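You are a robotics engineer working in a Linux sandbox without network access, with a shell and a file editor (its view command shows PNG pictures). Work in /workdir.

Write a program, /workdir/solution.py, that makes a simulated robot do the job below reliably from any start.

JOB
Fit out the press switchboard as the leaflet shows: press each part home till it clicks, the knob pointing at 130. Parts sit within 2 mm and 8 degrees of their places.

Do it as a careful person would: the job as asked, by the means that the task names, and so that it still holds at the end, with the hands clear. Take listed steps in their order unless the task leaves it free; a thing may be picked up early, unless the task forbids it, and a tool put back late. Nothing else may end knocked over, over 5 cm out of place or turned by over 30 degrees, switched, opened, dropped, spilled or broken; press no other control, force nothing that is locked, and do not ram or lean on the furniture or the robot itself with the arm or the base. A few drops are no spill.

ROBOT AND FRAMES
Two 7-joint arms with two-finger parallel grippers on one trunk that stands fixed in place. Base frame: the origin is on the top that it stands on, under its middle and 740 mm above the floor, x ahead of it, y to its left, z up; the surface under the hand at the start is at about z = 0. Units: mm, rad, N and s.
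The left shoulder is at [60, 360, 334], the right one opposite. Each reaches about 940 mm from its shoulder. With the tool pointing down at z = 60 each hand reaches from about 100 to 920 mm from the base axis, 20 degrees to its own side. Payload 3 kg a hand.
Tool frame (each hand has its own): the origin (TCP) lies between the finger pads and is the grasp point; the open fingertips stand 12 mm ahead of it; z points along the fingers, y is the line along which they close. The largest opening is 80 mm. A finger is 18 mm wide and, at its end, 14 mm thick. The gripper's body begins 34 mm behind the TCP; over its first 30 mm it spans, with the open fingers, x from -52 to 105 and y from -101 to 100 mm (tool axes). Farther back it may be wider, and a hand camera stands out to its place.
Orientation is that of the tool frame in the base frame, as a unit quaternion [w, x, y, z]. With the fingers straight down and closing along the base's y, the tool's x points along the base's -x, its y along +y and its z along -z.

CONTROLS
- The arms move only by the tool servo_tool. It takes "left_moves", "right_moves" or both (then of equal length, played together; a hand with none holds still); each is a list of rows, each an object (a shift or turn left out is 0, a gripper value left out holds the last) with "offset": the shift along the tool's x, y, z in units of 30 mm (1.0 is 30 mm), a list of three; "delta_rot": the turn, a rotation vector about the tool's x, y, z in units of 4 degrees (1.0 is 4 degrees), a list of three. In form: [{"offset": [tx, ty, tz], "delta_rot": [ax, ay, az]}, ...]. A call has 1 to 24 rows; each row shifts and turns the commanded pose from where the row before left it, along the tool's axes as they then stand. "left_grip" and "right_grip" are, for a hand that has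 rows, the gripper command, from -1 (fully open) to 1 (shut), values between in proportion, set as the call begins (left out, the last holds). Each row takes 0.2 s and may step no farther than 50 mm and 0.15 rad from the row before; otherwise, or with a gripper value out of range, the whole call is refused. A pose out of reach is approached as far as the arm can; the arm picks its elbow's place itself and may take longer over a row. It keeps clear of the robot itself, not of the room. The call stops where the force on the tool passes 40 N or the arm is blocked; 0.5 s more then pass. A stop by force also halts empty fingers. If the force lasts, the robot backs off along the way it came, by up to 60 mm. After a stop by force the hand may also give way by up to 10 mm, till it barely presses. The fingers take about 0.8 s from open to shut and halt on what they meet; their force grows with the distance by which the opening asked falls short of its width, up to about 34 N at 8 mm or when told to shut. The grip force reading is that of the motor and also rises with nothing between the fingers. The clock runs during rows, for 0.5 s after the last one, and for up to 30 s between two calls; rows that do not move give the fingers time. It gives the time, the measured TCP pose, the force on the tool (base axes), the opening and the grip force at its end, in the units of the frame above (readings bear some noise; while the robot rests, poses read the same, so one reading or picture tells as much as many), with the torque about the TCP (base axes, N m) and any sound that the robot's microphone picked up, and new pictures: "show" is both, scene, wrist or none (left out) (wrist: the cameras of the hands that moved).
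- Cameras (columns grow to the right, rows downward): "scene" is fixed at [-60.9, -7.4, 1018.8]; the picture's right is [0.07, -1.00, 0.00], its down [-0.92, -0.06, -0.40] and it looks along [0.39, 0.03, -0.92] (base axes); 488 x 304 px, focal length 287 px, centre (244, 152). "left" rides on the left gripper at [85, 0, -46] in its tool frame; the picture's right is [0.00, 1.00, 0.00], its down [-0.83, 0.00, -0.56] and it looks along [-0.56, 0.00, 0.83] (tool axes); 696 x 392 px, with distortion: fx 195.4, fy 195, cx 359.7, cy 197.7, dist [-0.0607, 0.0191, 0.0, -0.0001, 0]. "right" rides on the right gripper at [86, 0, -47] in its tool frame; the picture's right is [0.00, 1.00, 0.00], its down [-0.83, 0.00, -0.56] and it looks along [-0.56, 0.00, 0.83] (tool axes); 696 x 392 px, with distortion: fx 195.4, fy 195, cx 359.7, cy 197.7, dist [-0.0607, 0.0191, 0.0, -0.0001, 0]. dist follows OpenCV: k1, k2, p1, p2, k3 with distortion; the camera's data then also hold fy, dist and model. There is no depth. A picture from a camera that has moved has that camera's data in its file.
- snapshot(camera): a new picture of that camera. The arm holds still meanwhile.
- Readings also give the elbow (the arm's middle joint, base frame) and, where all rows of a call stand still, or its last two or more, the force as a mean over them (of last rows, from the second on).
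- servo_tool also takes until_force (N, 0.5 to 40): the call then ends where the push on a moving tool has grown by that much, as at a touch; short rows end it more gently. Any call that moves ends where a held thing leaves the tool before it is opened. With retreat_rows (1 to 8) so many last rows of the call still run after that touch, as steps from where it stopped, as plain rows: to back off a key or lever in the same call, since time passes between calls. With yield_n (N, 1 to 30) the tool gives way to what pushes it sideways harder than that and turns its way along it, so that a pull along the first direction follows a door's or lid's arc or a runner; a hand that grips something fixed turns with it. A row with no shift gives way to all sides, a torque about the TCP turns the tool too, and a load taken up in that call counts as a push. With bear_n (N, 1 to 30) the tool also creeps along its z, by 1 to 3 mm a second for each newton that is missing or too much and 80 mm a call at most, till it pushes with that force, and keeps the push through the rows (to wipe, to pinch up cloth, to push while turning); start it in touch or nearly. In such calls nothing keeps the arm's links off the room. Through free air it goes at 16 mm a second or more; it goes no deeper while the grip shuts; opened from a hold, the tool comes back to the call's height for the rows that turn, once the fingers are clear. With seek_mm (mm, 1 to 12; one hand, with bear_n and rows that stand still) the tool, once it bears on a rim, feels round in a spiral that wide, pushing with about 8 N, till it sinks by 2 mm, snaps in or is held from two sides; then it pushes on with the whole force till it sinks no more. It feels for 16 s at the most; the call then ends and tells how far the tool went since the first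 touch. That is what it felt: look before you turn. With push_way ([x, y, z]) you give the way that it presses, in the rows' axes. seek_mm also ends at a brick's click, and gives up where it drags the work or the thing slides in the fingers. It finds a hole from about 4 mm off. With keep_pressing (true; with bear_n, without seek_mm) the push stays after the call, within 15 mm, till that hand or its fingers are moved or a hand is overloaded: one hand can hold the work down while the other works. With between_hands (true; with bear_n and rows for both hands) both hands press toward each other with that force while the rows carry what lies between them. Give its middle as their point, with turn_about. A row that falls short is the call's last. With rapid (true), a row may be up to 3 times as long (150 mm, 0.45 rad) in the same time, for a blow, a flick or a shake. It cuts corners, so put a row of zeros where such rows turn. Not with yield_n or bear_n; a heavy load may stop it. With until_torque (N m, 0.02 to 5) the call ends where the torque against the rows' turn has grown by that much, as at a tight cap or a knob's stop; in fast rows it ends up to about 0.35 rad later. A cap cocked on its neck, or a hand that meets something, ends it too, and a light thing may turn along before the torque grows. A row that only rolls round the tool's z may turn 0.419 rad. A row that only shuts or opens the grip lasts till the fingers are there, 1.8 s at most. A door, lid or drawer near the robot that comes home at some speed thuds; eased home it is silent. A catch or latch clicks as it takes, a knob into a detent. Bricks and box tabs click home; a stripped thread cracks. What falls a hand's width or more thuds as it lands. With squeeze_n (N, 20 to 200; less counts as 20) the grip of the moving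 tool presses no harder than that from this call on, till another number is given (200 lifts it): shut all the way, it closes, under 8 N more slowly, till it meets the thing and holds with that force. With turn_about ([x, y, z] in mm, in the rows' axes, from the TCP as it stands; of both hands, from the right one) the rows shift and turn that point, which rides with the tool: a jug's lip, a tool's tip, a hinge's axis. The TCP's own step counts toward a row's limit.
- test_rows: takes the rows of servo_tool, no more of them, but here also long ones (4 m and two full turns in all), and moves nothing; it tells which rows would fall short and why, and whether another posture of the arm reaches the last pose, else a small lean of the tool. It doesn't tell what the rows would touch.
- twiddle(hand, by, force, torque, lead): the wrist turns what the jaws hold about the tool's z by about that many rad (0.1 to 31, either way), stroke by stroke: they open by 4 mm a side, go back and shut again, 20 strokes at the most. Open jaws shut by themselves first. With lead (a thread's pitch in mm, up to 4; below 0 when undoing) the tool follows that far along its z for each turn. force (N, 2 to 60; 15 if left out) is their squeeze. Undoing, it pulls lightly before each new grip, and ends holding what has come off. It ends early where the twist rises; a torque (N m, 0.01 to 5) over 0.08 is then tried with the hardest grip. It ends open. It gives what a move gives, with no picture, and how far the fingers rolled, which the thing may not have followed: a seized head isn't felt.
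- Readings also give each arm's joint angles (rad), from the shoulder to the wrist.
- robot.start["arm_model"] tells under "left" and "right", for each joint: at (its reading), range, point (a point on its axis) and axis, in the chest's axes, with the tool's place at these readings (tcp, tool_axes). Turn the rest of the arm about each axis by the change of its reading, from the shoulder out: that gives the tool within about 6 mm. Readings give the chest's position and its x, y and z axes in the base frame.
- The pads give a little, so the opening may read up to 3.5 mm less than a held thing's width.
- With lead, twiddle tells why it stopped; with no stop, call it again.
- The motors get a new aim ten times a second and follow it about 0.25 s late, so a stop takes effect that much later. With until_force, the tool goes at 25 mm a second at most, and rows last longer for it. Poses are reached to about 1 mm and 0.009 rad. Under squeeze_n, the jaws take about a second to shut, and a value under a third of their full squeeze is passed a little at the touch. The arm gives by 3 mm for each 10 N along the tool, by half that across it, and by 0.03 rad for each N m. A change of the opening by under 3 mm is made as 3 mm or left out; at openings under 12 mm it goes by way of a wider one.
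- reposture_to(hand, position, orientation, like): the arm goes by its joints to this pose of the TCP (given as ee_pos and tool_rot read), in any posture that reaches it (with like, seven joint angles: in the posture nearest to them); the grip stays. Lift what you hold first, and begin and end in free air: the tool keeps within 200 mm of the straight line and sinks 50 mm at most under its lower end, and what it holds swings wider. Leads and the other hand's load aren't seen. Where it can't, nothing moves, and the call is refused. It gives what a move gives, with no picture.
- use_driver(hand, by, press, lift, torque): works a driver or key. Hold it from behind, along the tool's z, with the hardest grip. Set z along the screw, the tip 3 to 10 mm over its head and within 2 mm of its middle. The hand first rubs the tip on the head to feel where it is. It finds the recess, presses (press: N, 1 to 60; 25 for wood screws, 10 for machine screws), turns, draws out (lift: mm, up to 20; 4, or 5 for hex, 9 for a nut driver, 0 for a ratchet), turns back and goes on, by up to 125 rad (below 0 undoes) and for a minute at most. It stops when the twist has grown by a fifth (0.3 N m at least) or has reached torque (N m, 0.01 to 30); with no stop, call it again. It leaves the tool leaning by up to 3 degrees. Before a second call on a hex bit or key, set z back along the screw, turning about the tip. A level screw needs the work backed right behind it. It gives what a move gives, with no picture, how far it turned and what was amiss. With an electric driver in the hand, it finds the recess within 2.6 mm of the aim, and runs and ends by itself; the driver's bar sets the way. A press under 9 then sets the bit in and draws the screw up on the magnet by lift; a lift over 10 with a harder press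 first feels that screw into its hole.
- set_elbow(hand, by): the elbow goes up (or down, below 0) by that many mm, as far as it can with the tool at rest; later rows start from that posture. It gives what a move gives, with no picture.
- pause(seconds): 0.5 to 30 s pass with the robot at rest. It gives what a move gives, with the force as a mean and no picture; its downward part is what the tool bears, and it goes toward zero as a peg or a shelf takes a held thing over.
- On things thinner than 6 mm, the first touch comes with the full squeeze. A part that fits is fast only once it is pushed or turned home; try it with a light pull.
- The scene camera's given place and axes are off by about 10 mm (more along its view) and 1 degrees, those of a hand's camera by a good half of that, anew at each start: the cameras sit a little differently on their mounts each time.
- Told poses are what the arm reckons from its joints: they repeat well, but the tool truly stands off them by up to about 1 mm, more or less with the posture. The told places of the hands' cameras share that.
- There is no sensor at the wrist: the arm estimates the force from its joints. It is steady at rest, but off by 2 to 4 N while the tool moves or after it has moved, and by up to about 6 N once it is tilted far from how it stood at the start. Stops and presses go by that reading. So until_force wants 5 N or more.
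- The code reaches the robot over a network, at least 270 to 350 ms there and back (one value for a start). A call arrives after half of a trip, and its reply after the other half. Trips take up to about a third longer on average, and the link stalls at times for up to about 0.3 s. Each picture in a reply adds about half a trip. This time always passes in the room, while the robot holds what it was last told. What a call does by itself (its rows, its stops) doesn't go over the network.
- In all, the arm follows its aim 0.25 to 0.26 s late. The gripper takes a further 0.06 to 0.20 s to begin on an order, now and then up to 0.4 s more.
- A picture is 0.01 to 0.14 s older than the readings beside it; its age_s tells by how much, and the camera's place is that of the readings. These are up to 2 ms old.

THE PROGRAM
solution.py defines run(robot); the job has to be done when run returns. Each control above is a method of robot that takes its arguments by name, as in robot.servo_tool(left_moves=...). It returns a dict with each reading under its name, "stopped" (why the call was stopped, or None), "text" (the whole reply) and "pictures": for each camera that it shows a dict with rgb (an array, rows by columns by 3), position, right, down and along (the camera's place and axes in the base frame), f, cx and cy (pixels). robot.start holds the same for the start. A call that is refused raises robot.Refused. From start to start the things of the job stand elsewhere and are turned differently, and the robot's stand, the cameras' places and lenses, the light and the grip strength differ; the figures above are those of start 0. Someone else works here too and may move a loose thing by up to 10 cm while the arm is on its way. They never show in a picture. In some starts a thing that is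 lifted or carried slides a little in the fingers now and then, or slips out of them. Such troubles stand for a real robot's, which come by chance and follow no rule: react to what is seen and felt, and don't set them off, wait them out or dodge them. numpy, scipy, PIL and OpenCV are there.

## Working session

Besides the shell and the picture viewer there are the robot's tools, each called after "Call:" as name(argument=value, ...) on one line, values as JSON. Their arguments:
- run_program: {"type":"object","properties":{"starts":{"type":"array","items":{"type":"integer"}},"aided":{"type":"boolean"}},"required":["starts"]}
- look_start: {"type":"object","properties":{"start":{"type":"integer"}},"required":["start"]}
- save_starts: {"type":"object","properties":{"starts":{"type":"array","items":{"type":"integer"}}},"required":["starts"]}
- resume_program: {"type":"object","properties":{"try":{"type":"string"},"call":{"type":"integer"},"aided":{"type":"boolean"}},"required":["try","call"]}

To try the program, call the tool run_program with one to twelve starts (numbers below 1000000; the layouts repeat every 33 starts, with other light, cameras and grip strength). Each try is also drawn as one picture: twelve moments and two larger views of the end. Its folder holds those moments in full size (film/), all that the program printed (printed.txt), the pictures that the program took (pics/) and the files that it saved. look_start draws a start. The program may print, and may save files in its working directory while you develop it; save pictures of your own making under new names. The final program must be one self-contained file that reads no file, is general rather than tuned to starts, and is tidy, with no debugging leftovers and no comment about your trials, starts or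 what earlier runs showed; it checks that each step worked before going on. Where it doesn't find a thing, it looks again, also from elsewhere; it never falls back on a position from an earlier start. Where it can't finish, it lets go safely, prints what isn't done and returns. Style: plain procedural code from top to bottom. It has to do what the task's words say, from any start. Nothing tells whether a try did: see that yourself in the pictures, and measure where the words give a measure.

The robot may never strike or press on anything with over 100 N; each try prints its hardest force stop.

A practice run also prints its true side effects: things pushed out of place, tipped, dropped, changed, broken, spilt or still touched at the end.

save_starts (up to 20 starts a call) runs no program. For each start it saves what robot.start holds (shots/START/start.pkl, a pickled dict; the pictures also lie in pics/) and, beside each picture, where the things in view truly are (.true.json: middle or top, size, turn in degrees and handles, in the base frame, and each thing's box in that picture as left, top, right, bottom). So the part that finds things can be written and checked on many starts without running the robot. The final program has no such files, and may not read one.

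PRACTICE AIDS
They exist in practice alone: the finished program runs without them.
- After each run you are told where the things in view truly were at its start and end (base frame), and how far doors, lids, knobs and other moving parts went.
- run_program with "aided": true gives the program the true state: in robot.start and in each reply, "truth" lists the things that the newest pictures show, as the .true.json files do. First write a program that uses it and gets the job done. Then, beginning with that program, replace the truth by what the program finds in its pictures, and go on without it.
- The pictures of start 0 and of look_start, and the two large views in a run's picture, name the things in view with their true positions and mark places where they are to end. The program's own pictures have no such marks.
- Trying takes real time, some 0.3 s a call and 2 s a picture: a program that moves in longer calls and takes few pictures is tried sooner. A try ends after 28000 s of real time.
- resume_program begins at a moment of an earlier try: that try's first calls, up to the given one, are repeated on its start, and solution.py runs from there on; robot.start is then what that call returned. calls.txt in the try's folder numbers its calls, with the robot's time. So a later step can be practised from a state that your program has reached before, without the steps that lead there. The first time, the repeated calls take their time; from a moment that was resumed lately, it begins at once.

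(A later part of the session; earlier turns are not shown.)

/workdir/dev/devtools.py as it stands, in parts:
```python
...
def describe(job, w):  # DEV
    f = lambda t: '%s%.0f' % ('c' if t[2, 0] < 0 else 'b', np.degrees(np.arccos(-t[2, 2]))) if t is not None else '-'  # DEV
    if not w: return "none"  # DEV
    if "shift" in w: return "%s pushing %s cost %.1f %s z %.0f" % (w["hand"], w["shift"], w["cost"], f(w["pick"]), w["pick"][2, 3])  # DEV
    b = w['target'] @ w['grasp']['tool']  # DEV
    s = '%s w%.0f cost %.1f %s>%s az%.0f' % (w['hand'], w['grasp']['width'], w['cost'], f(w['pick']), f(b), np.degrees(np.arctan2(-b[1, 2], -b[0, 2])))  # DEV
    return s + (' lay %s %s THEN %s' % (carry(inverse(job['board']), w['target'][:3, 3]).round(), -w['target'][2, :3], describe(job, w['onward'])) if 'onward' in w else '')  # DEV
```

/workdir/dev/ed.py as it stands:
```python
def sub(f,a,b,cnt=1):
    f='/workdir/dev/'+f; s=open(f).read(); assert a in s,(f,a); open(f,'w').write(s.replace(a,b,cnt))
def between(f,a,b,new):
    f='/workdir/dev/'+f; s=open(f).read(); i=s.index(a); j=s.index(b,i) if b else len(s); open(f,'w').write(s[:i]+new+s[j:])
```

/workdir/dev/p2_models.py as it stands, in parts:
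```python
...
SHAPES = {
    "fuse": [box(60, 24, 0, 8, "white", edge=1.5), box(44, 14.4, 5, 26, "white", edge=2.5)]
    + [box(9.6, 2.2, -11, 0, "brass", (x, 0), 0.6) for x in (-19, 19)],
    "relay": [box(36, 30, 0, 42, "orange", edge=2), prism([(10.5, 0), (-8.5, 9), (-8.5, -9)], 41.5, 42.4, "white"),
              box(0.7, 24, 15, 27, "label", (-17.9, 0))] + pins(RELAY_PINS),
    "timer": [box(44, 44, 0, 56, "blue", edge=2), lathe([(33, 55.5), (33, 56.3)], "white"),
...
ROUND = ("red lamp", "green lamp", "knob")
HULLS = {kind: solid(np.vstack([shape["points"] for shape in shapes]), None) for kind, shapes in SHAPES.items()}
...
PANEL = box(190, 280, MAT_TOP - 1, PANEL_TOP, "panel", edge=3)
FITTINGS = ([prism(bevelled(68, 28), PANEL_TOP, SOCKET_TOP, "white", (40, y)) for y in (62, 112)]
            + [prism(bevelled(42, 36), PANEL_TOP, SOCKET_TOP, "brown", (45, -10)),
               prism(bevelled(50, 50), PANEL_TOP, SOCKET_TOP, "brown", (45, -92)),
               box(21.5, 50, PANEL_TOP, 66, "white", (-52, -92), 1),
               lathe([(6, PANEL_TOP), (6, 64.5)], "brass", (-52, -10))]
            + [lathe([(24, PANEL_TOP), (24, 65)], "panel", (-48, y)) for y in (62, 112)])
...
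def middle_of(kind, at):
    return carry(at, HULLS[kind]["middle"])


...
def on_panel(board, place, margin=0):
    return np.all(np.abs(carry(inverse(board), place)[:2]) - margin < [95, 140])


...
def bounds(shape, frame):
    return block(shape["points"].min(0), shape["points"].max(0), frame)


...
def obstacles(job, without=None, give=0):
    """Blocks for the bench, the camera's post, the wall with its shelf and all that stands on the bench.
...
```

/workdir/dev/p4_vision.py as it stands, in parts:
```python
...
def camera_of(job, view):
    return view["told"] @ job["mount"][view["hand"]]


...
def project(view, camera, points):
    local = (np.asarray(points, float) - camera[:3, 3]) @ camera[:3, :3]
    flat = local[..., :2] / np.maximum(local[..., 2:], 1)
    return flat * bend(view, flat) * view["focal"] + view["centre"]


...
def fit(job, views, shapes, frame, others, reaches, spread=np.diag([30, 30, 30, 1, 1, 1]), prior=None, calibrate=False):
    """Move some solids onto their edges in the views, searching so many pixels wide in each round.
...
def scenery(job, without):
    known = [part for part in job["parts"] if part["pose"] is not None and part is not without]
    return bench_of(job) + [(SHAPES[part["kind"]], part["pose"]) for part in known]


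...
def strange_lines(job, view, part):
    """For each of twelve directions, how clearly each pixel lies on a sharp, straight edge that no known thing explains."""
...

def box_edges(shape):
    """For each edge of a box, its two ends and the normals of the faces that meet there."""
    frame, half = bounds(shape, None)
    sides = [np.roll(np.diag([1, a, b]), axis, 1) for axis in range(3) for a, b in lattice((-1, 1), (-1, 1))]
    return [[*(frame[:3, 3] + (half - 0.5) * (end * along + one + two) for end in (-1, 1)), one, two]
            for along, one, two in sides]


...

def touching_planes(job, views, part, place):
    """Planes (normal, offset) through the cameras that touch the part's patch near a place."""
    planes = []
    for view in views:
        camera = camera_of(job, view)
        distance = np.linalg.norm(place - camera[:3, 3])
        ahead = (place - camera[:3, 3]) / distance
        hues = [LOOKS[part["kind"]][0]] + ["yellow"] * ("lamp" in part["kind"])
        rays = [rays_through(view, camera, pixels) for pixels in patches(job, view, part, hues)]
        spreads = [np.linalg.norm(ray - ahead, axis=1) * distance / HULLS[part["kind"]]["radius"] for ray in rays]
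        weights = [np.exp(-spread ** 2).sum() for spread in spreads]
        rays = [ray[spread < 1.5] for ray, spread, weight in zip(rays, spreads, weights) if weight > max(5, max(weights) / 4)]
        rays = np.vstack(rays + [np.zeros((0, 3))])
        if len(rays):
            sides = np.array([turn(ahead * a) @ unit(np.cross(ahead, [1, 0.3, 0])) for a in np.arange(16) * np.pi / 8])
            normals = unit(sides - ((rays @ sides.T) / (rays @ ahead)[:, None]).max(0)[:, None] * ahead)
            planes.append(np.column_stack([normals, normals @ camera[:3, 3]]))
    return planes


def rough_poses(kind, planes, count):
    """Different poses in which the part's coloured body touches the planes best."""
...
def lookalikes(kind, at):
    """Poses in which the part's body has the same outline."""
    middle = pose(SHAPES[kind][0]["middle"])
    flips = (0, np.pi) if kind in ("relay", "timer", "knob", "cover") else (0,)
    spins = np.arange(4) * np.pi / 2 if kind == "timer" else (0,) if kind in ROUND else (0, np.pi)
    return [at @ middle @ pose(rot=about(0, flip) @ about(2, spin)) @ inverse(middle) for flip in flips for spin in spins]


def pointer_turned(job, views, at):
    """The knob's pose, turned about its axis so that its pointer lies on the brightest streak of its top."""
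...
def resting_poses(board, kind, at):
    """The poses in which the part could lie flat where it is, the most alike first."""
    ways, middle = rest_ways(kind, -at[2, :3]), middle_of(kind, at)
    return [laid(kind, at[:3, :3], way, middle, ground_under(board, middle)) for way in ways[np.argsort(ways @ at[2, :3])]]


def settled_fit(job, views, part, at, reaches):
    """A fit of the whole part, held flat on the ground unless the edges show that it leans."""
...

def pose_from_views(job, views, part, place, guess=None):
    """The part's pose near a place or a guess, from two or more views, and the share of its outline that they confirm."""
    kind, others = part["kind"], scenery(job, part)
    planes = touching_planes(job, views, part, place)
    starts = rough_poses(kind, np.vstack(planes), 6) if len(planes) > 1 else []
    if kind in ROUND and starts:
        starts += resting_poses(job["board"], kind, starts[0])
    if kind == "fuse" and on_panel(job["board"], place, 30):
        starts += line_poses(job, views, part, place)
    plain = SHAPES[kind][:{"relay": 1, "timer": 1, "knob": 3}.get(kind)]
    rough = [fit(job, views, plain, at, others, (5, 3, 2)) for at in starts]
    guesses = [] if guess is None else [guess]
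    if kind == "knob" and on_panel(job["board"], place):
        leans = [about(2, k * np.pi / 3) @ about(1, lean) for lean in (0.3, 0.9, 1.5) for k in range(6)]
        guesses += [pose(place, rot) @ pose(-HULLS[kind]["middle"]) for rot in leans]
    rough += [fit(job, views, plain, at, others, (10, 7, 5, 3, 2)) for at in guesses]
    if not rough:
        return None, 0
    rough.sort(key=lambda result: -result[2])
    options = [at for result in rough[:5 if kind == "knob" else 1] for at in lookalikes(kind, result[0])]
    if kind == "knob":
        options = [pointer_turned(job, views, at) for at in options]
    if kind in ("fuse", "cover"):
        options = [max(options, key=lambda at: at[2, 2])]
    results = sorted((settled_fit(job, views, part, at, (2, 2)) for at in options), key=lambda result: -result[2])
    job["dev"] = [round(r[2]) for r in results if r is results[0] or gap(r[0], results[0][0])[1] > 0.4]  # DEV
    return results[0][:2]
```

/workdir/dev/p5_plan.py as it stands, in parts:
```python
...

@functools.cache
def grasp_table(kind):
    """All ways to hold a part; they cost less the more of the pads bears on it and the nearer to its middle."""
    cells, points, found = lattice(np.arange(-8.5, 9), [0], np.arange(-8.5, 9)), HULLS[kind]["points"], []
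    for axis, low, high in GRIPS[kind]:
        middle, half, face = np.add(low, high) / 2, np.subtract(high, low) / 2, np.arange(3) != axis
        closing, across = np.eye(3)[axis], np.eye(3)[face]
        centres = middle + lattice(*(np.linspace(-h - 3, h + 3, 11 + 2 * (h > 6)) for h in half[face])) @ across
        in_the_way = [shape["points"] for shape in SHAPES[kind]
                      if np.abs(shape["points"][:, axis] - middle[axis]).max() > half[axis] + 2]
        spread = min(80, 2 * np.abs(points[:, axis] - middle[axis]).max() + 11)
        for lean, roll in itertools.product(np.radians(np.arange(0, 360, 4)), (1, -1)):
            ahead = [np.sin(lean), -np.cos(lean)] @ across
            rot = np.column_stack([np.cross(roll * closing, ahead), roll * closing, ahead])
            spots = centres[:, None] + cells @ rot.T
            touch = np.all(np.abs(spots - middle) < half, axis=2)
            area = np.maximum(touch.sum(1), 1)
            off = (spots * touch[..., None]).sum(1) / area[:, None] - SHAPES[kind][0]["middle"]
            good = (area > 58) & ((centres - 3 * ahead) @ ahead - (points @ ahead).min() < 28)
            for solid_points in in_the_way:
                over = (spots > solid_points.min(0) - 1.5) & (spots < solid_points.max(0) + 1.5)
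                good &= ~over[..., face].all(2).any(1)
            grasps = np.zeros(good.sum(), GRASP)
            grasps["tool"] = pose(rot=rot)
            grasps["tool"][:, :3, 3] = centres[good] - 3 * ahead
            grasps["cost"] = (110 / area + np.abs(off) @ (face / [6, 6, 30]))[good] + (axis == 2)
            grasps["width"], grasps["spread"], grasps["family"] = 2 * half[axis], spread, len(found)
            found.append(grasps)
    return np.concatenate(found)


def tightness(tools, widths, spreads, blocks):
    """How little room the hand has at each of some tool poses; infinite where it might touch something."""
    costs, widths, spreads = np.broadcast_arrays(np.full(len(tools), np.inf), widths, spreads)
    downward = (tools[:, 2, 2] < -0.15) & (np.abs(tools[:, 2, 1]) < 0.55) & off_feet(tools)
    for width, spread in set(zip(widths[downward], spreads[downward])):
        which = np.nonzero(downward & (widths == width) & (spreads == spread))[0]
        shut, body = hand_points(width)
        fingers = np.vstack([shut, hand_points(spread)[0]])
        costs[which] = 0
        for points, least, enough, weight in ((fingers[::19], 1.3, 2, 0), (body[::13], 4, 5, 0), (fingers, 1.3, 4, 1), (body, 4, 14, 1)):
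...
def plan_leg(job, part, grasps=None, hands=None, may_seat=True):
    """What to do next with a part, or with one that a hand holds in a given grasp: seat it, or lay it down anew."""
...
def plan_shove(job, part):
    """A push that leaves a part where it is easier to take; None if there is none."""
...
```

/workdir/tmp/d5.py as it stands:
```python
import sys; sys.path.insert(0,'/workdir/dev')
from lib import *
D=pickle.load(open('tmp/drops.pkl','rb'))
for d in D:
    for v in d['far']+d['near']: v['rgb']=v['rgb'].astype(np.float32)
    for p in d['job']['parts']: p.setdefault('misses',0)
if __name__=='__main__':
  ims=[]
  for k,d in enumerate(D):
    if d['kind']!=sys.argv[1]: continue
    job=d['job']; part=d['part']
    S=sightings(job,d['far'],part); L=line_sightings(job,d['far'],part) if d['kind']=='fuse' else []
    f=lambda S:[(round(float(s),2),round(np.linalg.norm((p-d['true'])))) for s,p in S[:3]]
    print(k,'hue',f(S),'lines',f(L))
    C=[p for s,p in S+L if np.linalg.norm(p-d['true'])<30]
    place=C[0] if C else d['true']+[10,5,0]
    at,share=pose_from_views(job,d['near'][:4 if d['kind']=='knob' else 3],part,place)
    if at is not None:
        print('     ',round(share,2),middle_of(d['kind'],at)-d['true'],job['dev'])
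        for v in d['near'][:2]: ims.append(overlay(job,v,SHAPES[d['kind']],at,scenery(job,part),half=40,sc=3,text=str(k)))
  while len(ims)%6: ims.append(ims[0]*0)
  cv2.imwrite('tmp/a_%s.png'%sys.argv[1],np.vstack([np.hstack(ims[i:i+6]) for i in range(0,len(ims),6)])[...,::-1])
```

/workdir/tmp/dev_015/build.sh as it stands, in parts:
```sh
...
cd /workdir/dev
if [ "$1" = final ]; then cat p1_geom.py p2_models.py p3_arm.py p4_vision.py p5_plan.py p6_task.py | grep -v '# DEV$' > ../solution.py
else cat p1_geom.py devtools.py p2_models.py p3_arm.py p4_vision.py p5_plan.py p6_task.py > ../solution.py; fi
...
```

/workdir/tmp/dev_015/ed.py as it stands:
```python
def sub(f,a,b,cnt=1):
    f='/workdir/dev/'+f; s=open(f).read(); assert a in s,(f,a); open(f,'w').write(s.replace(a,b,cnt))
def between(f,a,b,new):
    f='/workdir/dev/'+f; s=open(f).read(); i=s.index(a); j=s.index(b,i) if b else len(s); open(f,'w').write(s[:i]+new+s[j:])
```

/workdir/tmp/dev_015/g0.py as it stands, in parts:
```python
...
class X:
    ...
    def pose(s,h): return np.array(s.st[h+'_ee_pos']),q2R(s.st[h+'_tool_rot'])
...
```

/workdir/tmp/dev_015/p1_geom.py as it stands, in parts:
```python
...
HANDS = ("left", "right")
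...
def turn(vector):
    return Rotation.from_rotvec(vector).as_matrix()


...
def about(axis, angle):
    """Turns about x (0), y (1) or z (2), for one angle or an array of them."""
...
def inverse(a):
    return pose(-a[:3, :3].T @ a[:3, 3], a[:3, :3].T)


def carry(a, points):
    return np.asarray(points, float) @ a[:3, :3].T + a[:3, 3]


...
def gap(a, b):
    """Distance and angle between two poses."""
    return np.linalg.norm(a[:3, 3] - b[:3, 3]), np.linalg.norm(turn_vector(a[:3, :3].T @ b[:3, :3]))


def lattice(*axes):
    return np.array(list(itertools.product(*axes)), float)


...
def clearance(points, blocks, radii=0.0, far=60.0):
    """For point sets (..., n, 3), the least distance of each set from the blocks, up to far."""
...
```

View /workdir/tmp/a_knob.png

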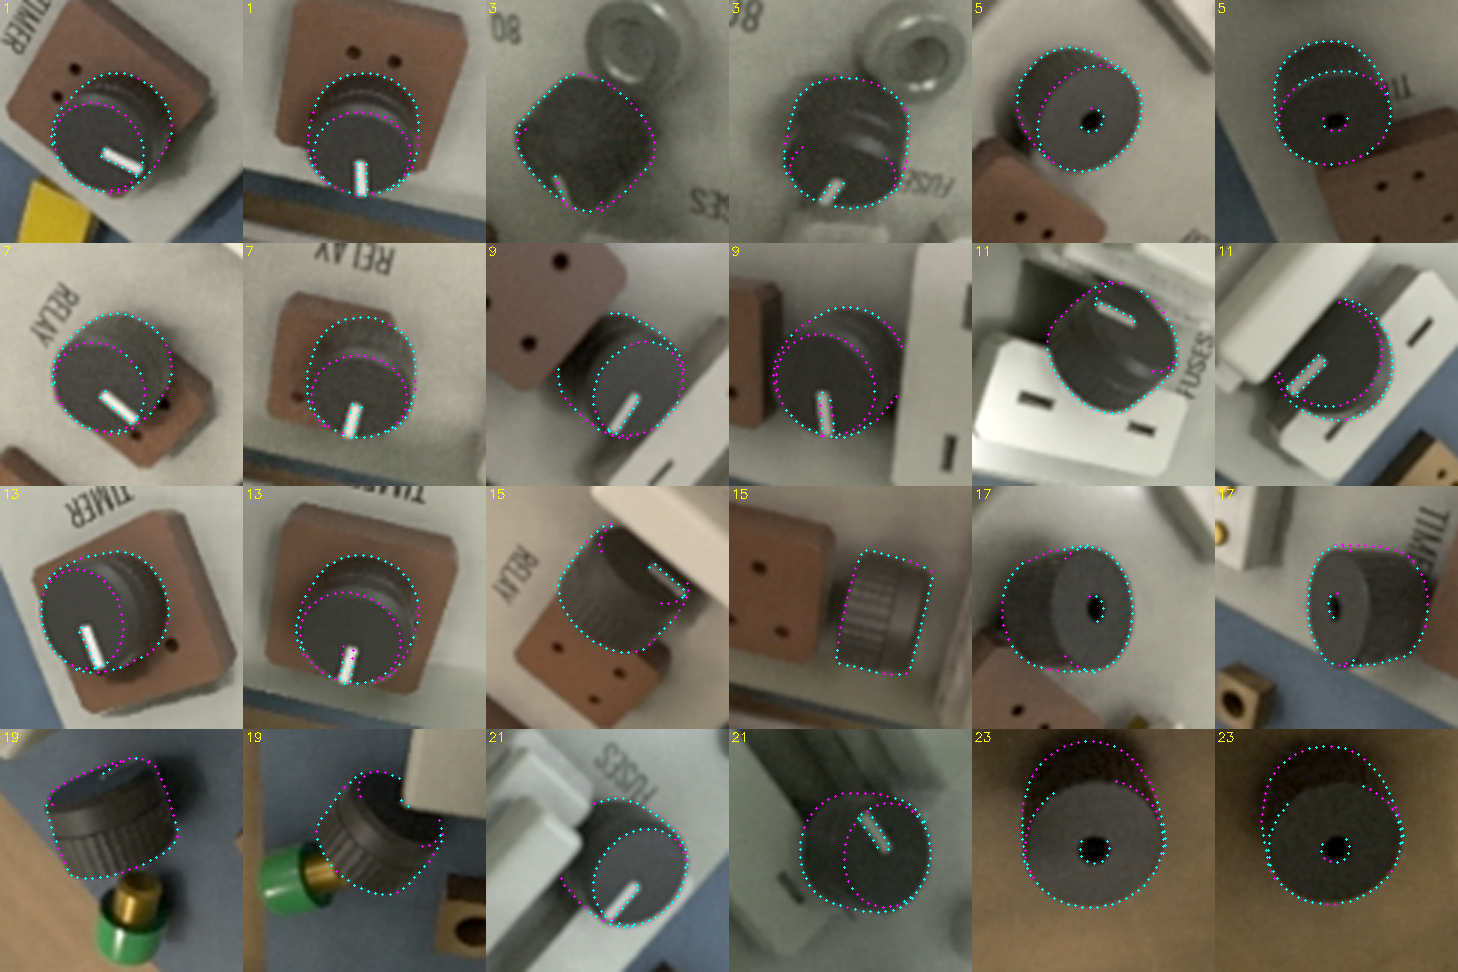

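```bash
cd /workdir; cat > tmp/d7.py <<'E'
import sys; sys.path.insert(0,'/workdir/tmp')
from d5 import *
rng=np.random.default_rng(1)
if sys.argv[1]=='false':
  for k,d in enumerate(D):
    if d['kind']!='fuse' or k in (4,10): continue
    job=d['job']; d['part']['pose']=pose_from_views(job,d['near'],d['part'],d['true'])[0]
    out=[]
    for kind in ('fuse','knob','green lamp','relay'):
        part={'kind':kind,'pose':None}; best=0
        for n in range(3):
            place=carry(job['board'],[(40,112,75),(-52,-92,72),(0,20,66)][n]); 
            at,share=pose_from_views(job,d['near'][:3],part,place,pose(place,job['board'][:3,:3])@pose(-HULLS[kind]['middle']))
            out.append(round(float(share),2))
        out.append('|')
    print(k,*out)
else:
  for k,d in enumerate(D):
    job=d['job']; part=d['part']; job.update(reserved=[],failed=[],hands=HANDS,heard=[],ways={})
    part['pose']=pose_from_views(job,d['near'],part,d['true'])[0]
    t=time.time(); leg=plan_leg(job,part); 
    print(k,d['kind'],-part['pose'][2,:3],describe(job,leg)[:150],'%.0fs'%(time.time()-t))
    if not leg: print('    shove',describe(job,plan_shove(job,part)))
E
export OMP_NUM_THREADS=1 OPENBLAS_NUM_THREADS=1; python tmp/d7.py false > tmp/o1.txt 2>&1 & python tmp/d7.py plan > tmp/o2.txt 2>&1; wait; cat tmp/o1.txt tmp/o2.txt
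```

```text
0 0.41 0.37 0.11 | 0.12 0.26 0.09 | 0.02 0.06 0.02 | 0.08 0.08 0.03 |
2 0.38 0.19 0.04 | 0.15 0.13 0.04 | 0.02 0.07 0.01 | 0.05 0.08 0.02 |
6 0.45 0.11 0.08 | 0.19 0.16 0.08 | 0.03 0.06 0.03 | 0.06 0.06 0.02 |
8 0.47 0.15 0.09 | 0.27 0.18 0.05 | 0.02 0.05 0.02 | 0.04 0.08 0.03 |
12 0.27 0.0 0.08 | 0.14 0.1 0.19 | 0.03 0.05 0.02 | 0.06 0.04 0.04 |
14 0.31 0.13 0.07 | 0.17 0.43 0.07 | 0.04 0.06 0.02 | 0.05 0.05 0.05 |
16 0.43 0.17 0.03 | 0.16 0.13 0.04 | 0.01 0.08 0.02 | 0.05 0.04 0.03 |
18 0.21 0.1 0.08 | 0.07 0.08 0.06 | 0.03 0.04 0.02 | 0.1 0.05 0.03 |
20 0.3 0.24 0.04 | 0.12 0.14 0.04 | 0.03 0.05 0.02 | 0.09 0.04 0.03 |
22 0.26 0.18 0.15 | 0.14 0.16 0.04 | 0.04 0.03 0.02 | 0.05 0.08 0.04 |
0 fuse [-0.   -0.15 -0.99] right w14 cost 1.0 b9>b0 az-22 5s
1 knob [-0.01  0.02 -1.  ] left w32 cost 1.3 b11>b12 az-61 3s
2 fuse [-0.   -0.96  0.28] left w44 cost 5.9 c34>b72 az90 0s
3 knob [ 0.38 -0.23 -0.89] right w32 cost 1.3 c11>b16 az149 2s
4 fuse [ 0.   -0.96  0.28] left w60 cost 6.8 b2>b2 az-120 lay [  36. -306.   25.] [-0.   -0.96  0.28] THEN left w44 cost 5.3 c30>b76 az90 3s
5 knob [-0. -0.  1.] right w32 cost 21.4 c40>b50 az-16 lay [ -50. -343.   28.] [-0.28 -0.96  0.  ] THEN none 3s
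6 fuse [ 0.   -0.67 -0.74] right w44 cost 2.6 b10>c32 az-90 1s
7 knob [-0.02  0.02 -1.  ] right w32 cost 1.3 b12>b12 az51 2s
8 fuse [ 0.   -0.68 -0.74] right w44 cost 2.6 b63>b20 az90 1s
9 knob [-0. -0. -1.] right w32 cost 2.1 b32>b32 az-89 0s
10 fuse [ 0.   -0.96  0.28] right w60 cost 6.0 c6>c6 az-120 lay [  16. -346.   25.] [-0.   -0.96  0.28] THEN right w44 cost 4.6 b50>c56 az90 2s
11 knob [ 0.04 -0.69 -0.73] right w32 cost 4.9 c19>b24 az93 1s
12 fuse [ 0.1  -0.98 -0.16] left w44 cost 5.7 b53>c28 az-90 1s
13 knob [-0.01  0.02 -1.  ] left w32 cost 1.3 b11>b12 az-48 2s
14 fuse [ 0.4  -0.83  0.4 ] left w44 cost 11.6 b52>b42 az60 lay [ -4. 334.  25.] [-0.   -0.96  0.28] THEN left w44 cost 5.0 c34>b72 az90 1s
15 knob [-0.05  1.   -0.  ] left w32 cost 6.7 c26>b53 az63 lay [  1. 342.  15.] [-0.01  0.2  -0.98] THEN left w32 cost 1.8 b12>b12 az-120 4s
16 fuse [-0.01  0.32 -0.95] right w14 cost 2.4 b24>b16 az0 2s
17 knob [-0.36  0.33  0.88] right w32 cost 20.1 c27>b34 az17 lay [ -70. -337.   28.] [-0.73  0.68  0.  ] THEN none 8s
18 fuse [-0.   -0.96  0.28] right w44 cost 4.7 c34>b72 az90 0s
19 knob [0.95 0.31 0.  ] right w32 cost 7.2 b34>b34 az-42 lay [-232. -207.   16.] [ 0.95  0.31 -0.  ] THEN right w32 cost 5.8 c34>b56 az-162 3s
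20 fuse [ 0.85  0.01 -0.52] right w14 cost 1.4 b35>c24 az-0 1s
21 knob [-0.02  0.02 -1.  ] left w32 cost 7.6 c17>c16 az-37 lay [-100.  340.   12.] [-0. -0. -1.] THEN right w32 cost 5.1 b8>b8 az-180 5s
22 fuse [ 0.01  0.69 -0.72] right w44 cost 1.3 b36>c8 az-90 0s
23 knob [ 0. -0.  1.] right w32 cost 16.6 b44>c35 az-111 lay [  36. -349.   30.] [ 0.62 -0.76  0.2 ] THEN right w32 cost 10.9 b58>c32 az129 4s
```

```bash
cd /workdir; cat > tmp/d8.py <<'E'
import sys; sys.path.insert(0,'/workdir/tmp')
from d5 import *
for k,d in enumerate(D):
    if d['kind']!='fuse' or k in (4,10) or (k//2)%2!=int(sys.argv[1]): continue
    job=d['job']; d['part']['pose']=pose_from_views(job,d['near'],d['part'],d['true'])[0]
    for kind in ('fuse','knob'):
        part={'kind':kind,'pose':None}; best=0
        for n in range(3):
            place=carry(job['board'],[(40,112,75),(-52,-92,72),(40,62,76)][n]); 
            at,share=pose_from_views(job,d['near'][:3],part,place,pose(place,job['board'][:3,:3])@pose(-HULLS[kind]['middle']))
            if share>.22: print(k,kind,n,round(share,2),job['dev'][:1],carry(inverse(job['board']),middle_of(kind,at)),-at[2,:3],'room',np.round([clearance(carry(at,s['middle'])[None],obstacles(job)) for s in SHAPES[kind][:2]],1))
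E
export OMP_NUM_THREADS=1 OPENBLAS_NUM_THREADS=1; python tmp/d8.py 0 > tmp/o1.txt 2>&1 & python tmp/d8.py 1 > tmp/o2.txt 2>&1; wait; cat tmp/o1.txt tmp/o2.txt
```

```text
0 fuse 0 0.41 [43] [ 44.35 112.83  66.86] [ 0.01 -0.07 -1.  ] room [-2.7  8.8]
0 fuse 1 0.37 [43] [-52.12 -98.1   54.59] [0.01 0.01 1.  ] room [-6.2 -5.5]
0 fuse 2 0.51 [71] [39.39 61.92 74.8 ] [-0.15 -0.   -0.99] room [ 5.3 16.7]
0 knob 1 0.26 [-13] [-49.06 -89.72  67.34] [-0.57  0.81  0.15] room [ 1.3 -0.2]
8 fuse 0 0.47 [57] [ 41.32 110.66  67.4 ] [-0.07  0.07 -1.  ] room [-2.1  9.3]
8 fuse 2 0.28 [-2] [34.7  58.23 75.71] [-0.22 -0.23 -0.95] room [ 6.4 17.3]
8 knob 0 0.27 [-2] [38.15 84.26 60.69] [0.66 0.6  0.46] room [8.1 4.3]
12 fuse 0 0.27 [-4] [ 40.64 113.19  71.39] [ 0.01  0.01 -1.  ] room [ 1.9 13.4]
12 fuse 2 0.26 [-6] [40.56 63.28 73.69] [-0.07  0.04 -1.  ] room [ 4.2 15.6]
16 fuse 0 0.43 [52] [ 42.33 106.59  67.65] [ 0.24  0.14 -0.96] room [-1.7  9.3]
16 fuse 2 0.49 [19] [46.17 70.91 46.78] [-0.11  0.05 -0.99] room [-8.8 -2.7]
20 fuse 0 0.3 [6] [ 47.78 106.27  63.7 ] [ 0.15 -0.53 -0.83] room [-5.2  4.3]
20 fuse 1 0.24 [-10] [ -50.5  -101.59   54.2 ] [-0.04 -0.01 -1.  ] room [-1.4 -3.9]
20 fuse 2 0.29 [4] [46.61 60.   70.01] [ 0.42  0.04 -0.9 ] room [-0.7 -5.7]
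2 fuse 0 0.38 [21] [ 41.66 115.51  68.61] [-0.06  0.25 -0.97] room [-0.8 10.3]
2 fuse 2 0.46 [28] [40.96 62.31 72.78] [ 0.04 -0.01 -1.  ] room [-3.3 -7.3]
6 fuse 0 0.45 [57] [ 45.29 111.89  68.3 ] [ 0.09  0.17 -0.98] room [-1.2 10.1]
6 fuse 2 0.45 [52] [40.07 58.88 76.1 ] [ 0.   -0.12 -0.99] room [ 6.6 18. ]
14 fuse 0 0.31 [8] [ 36.16 112.7   72.13] [-0.12  0.04 -0.99] room [ 2.6 14. ]
14 fuse 2 0.51 [64] [40.63 62.53 72.89] [ 0.    0.01 -1.  ] room [-3.4 -6.7]
14 knob 1 0.43 [34] [-46.27 -92.69  51.54] [-0.84  0.54 -0.01] room [-0.6 -0.5]
18 fuse 2 0.34 [17] [36.69 59.67 59.76] [-0.02  0.16 -0.99] room [-4.3 -1.7]
22 fuse 0 0.26 [-3] [ 44.37 121.    67.93] [ 0.07  0.21 -0.97] room [-1.5  9.7]
22 fuse 2 0.54 [72] [43.95 64.14 67.27] [ 0.05  0.11 -0.99] room [-2.2  9.2]
```

```bash
cd /workdir/dev; cat > /tmp/e1.py <<'E'
from ed import *
between('p4_vision.py','def box_edges','def touching_planes','''@functools.cache
def creases(kind):
    """For each edge of a part made of boxes, its two ends and the normals of the faces that meet there."""
    sides = [np.roll(np.diag([1, a, b]), axis, 1) for axis in range(3) for a, b in lattice((-1, 1), (-1, 1))]
    return np.array([[*(frame[:3, 3] + (half - 0.5) * (end * along + one + two) for end in (-1, 1)), one, two]
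                     for frame, half in part_blocks(kind, pose()) for along, one, two in sides])


def on_lines(job, views, lines, blur, edges, frames):
    """For each of some poses, the share of the edges in sight that lies on the views' lines, and their length."""
    found, whole = np.zeros((2, len(frames)))
    for view, layers in zip(views, lines):
        camera, layers = camera_of(job, view), np.array([cv2.GaussianBlur(layer, (0, 0), blur) for layer in layers])
        eyes = np.einsum("ni,nij->nj", camera[:3, 3] - frames[:, :3, 3], frames[:, :3, :3])
        facing = np.maximum(*(eyes @ edges[:, k].T - (edges[:, 0] * edges[:, k]).sum(1) for k in (2, 3))) > 0
        a, b = (project(view, camera, edges[:, k] @ frames[:, :3, :3].transpose(0, 2, 1) + frames[:, None, :3, 3]) for k in (0, 1))
        way = np.round(np.arctan2((b - a)[..., 1], (b - a)[..., 0]) * 12 / np.pi).astype(int) % 12
        length = np.linalg.norm(b - a, axis=2) * facing
        for share in np.arange(0.1, 1, 0.2):
            spots = np.clip(a + share * (b - a) + 0.5, 0, np.subtract(layers.shape[:0:-1], 1)).astype(int)
            found += (layers[way, spots[..., 1], spots[..., 0]] * length).sum(1) / 5
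        whole += length.sum(1)
    return found / whole, whole


def line_poses(job, views, lines, kind, place):
    """Poses near a place in which a long part made of boxes lies on the views' lines; its long axis is sought first."""
    axes = about(2, np.arange(400) * np.pi * (3 - 5 ** 0.5)) @ about(1, np.arcsin(np.linspace(0, 1, 400)))
    rod, middle = np.array([[(-20, 0, 0), (20, 0, 0), (0, 1, 0), (0, -1, 0)]]), pose(HULLS[kind]["middle"])
    shares, lengths = on_lines(job, views, lines, 12, rod, np.array([pose(place, rot) for rot in axes]))
    frames = []
    for _ in range(2):
        best = axes[(shares * lengths ** 0.5).argmax()]
        shares[np.abs(axes[:, :, 0] @ best[:, 0]) > 0.85] = 0
        frames += [pose(place, best @ about(0, roll)) @ inverse(middle) for roll in np.arange(12) * np.pi / 6]
    scatter = np.random.default_rng(0).normal(size=(600, 6)) * [9, 9, 9, 0.2, 0.1, 0.1] * (np.arange(600) > 0)[:, None]
    for blur, count, width, keep in ((3, 600, 1, 24), (2, 200, 0.35, 12), (1.5, 200, 0.2, 8), (1, 200, 0.1, 4)):
        steps = middle @ [pose(step[:3], turn(step[3:])) for step in width * scatter[:count]] @ inverse(middle)
        tries = np.array(frames)[:, None] @ steps
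        shares, lengths = on_lines(job, views, lines, blur, creases(kind), tries.reshape(-1, 4, 4))
        merits = (shares * lengths ** 0.5).reshape(-1, count)
        frames = [tries[k, merits[k].argmax()] for k in np.argsort(-merits.max(1))[:keep]]
    return frames


''')
between('p4_vision.py','def pose_from_views',None,'''def pose_from_views(job, views, part, place, guess=None):
    """The part's pose near a place or a guess, from two or more views, and the share of its outline that they confirm."""
    kind, others = part["kind"], scenery(job, part)
    planes = touching_planes(job, views, part, place)
    starts = rough_poses(kind, np.vstack(planes), 6) if len(planes) > 1 else []
    guesses, lines = [] if guess is None else [guess], None
    if kind in ROUND and starts:
        starts += resting_poses(job["board"], kind, starts[0])
    if kind == "fuse" and on_panel(job["board"], place, 30):
        lines = [strange_lines(job, view, part) for view in views]
        starts += line_poses(job, views, lines, kind, place)
    if kind == "knob" and on_panel(job["board"], place):
        leans = [about(2, k * np.pi / 3) @ about(1, lean) for lean in (0.3, 0.9, 1.5) for k in range(6)]
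        guesses += [pose(place, rot) @ pose(-HULLS[kind]["middle"]) for rot in leans]
    plain = SHAPES[kind][:{"relay": 1, "timer": 1, "knob": 3}.get(kind)]
    rough = [fit(job, views, plain, at, others, (5, 3, 2)) for at in starts]
    rough += [fit(job, views, plain, at, others, (10, 7, 5, 3, 2)) for at in guesses]
    panel = [bounds(shape, job["board"]) for shape in [PANEL] + FITTINGS]
    rough = [result for result in rough if clearance(carry(result[0], SHAPES[kind][0]["points"]), panel) > -6]
    if lines:  # DEV
        job["lines"] = [round(on_lines(job, views, lines, 1, creases(kind), result[0][None])[0][0], 2) for result in sorted(rough, key=lambda result: -result[2])[:3]]  # DEV
    if not rough:
        return None, 0
    rough.sort(key=lambda result: -result[2])
    options = [at for result in rough[:5 if kind == "knob" else 1] for at in lookalikes(kind, result[0])]
    if kind == "knob":
        options = [pointer_turned(job, views, at) for at in options]
    if kind in ("fuse", "cover"):
        options = [max(options, key=lambda at: at[2, 2])]
    results = sorted((settled_fit(job, views, part, at, (2, 2)) for at in options), key=lambda result: -result[2])
    job["dev"] = [round(r[2]) for r in results if r is results[0] or gap(r[0], results[0][0])[1] > 0.4]  # DEV
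    return results[0][:2]
''')
E
PYTHONPATH=. python /tmp/e1.py; cd /workdir; cat > tmp/d8.py <<'E'
import sys; sys.path.insert(0,'/workdir/tmp')
from d5 import *
for k,d in enumerate(D):
    if d['kind']!='fuse' or k in (4,10) or (k//2)%2!=int(sys.argv[1]): continue
    job=d['job']; at,share=pose_from_views(job,d['near'][:3],d['part'],d['true']+[9,-9,3]); d['part']['pose']=at
    print(k,'TRUE',round(share,2),middle_of('fuse',at)-d['true'],np.array(job['lines']))
    for p in job['parts'][:2]:
        if p['seated']:
            at,share=pose_from_views(job,d['near'][:3],p,middle_of('fuse',p['pose']),p['pose']); print(k,'  SEATED',round(share,2),np.round(gap(at,p['pose']),1),np.array(job['lines']))
    for kind in ('fuse','knob'):
        part={'kind':kind,'pose':None}; best=0
        for n in range(3):
            place=carry(job['board'],[(40,112,75),(-52,-92,72),(40,62,76)][n]); 
            at,share=pose_from_views(job,d['near'][:3],part,place,pose(place,job['board'][:3,:3])@pose(-HULLS[kind]['middle']))
            if share>.26: print(k,'   false',kind,n,round(share,2),np.array(job['lines']) if kind=='fuse' else '')
E
export OMP_NUM_THREADS=1 OPENBLAS_NUM_THREADS=1; python tmp/d8.py 0 > tmp/o1.txt 2>&1 & python tmp/d8.py 1 > tmp/o2.txt 2>&1; wait; cat tmp/o1.txt tmp/o2.txt
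```

```text
0 TRUE 0.55 [-0.71 -0.02 -0.37] [0.26 0.26 0.21]
0    false fuse 0 0.41 [0. 0. 0.]
0    false fuse 2 0.51 [0. 0. 0.]
8 TRUE 0.54 [ 0.45 -0.24  0.05] [0.25 0.25 0.25]
8    false fuse 0 0.47 [0.   0.04 0.  ]
8    false fuse 2 0.28 [0.   0.01 0.02]
12 TRUE 0.6 [-0.   -0.05  0.47] [0.23 0.14 0.2 ]
12    false fuse 0 0.27 [0.   0.02 0.  ]
12    false fuse 2 0.26 [0.   0.   0.01]
16 TRUE 0.54 [ 0.56 -0.07  0.18] [0.24 0.24 0.24]
16    false fuse 0 0.43 [0.   0.03 0.  ]
16    false fuse 2 0.45 [0.   0.01 0.06]
20 TRUE 0.31 [-0.34  0.59  1.12] [0.22 0.22 0.16]
20   SEATED 0.28 [1.8 0.2] [0.07 0.12 0.02]
20    false fuse 1 0.4 [0.03 0.01 0.02]
20    false fuse 2 0.3 [0.01 0.02 0.  ]
2 TRUE 0.51 [-0.38  0.87  0.19] [0.25 0.25 0.25]
2   SEATED 0.54 [0.7 0. ] [0.14 0.14 0.13]
2    false fuse 0 0.38 [0.01 0.03 0.03]
2    false fuse 2 0.46 [0.02 0.02 0.04]
6 TRUE 0.5 [-0.27  0.93  1.02] [0.23 0.23 0.23]
6    false fuse 0 0.45 [0. 0. 0.]
6    false fuse 2 0.45 [0. 0. 0.]
14 TRUE 0.6 [0.1  0.11 0.53] [0.18 0.18 0.18]
14   SEATED 0.53 [1.  3.1] [0.14 0.14 0.14]
14    false fuse 0 0.31 [0.   0.   0.02]
14    false fuse 1 0.27 [0.   0.08 0.07]
14    false fuse 2 0.51 [0.   0.   0.01]
14    false knob 1 0.3 
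18 TRUE 0.54 [-0.28 -0.46 -0.18] [0.28 0.28 0.27]
18   SEATED 0.37 [1.6 3.1] [0.16 0.14 0.16]
18    false fuse 2 0.34 [0.   0.01 0.02]
22 TRUE 0.59 [-1.41  0.9   0.23] [0.38 0.38 0.38]
22    false fuse 0 0.26 [0.   0.02 0.  ]
22    false fuse 1 0.31 [0.01 0.01 0.05]
22    false fuse 2 0.54 [0. 0. 0.]
```

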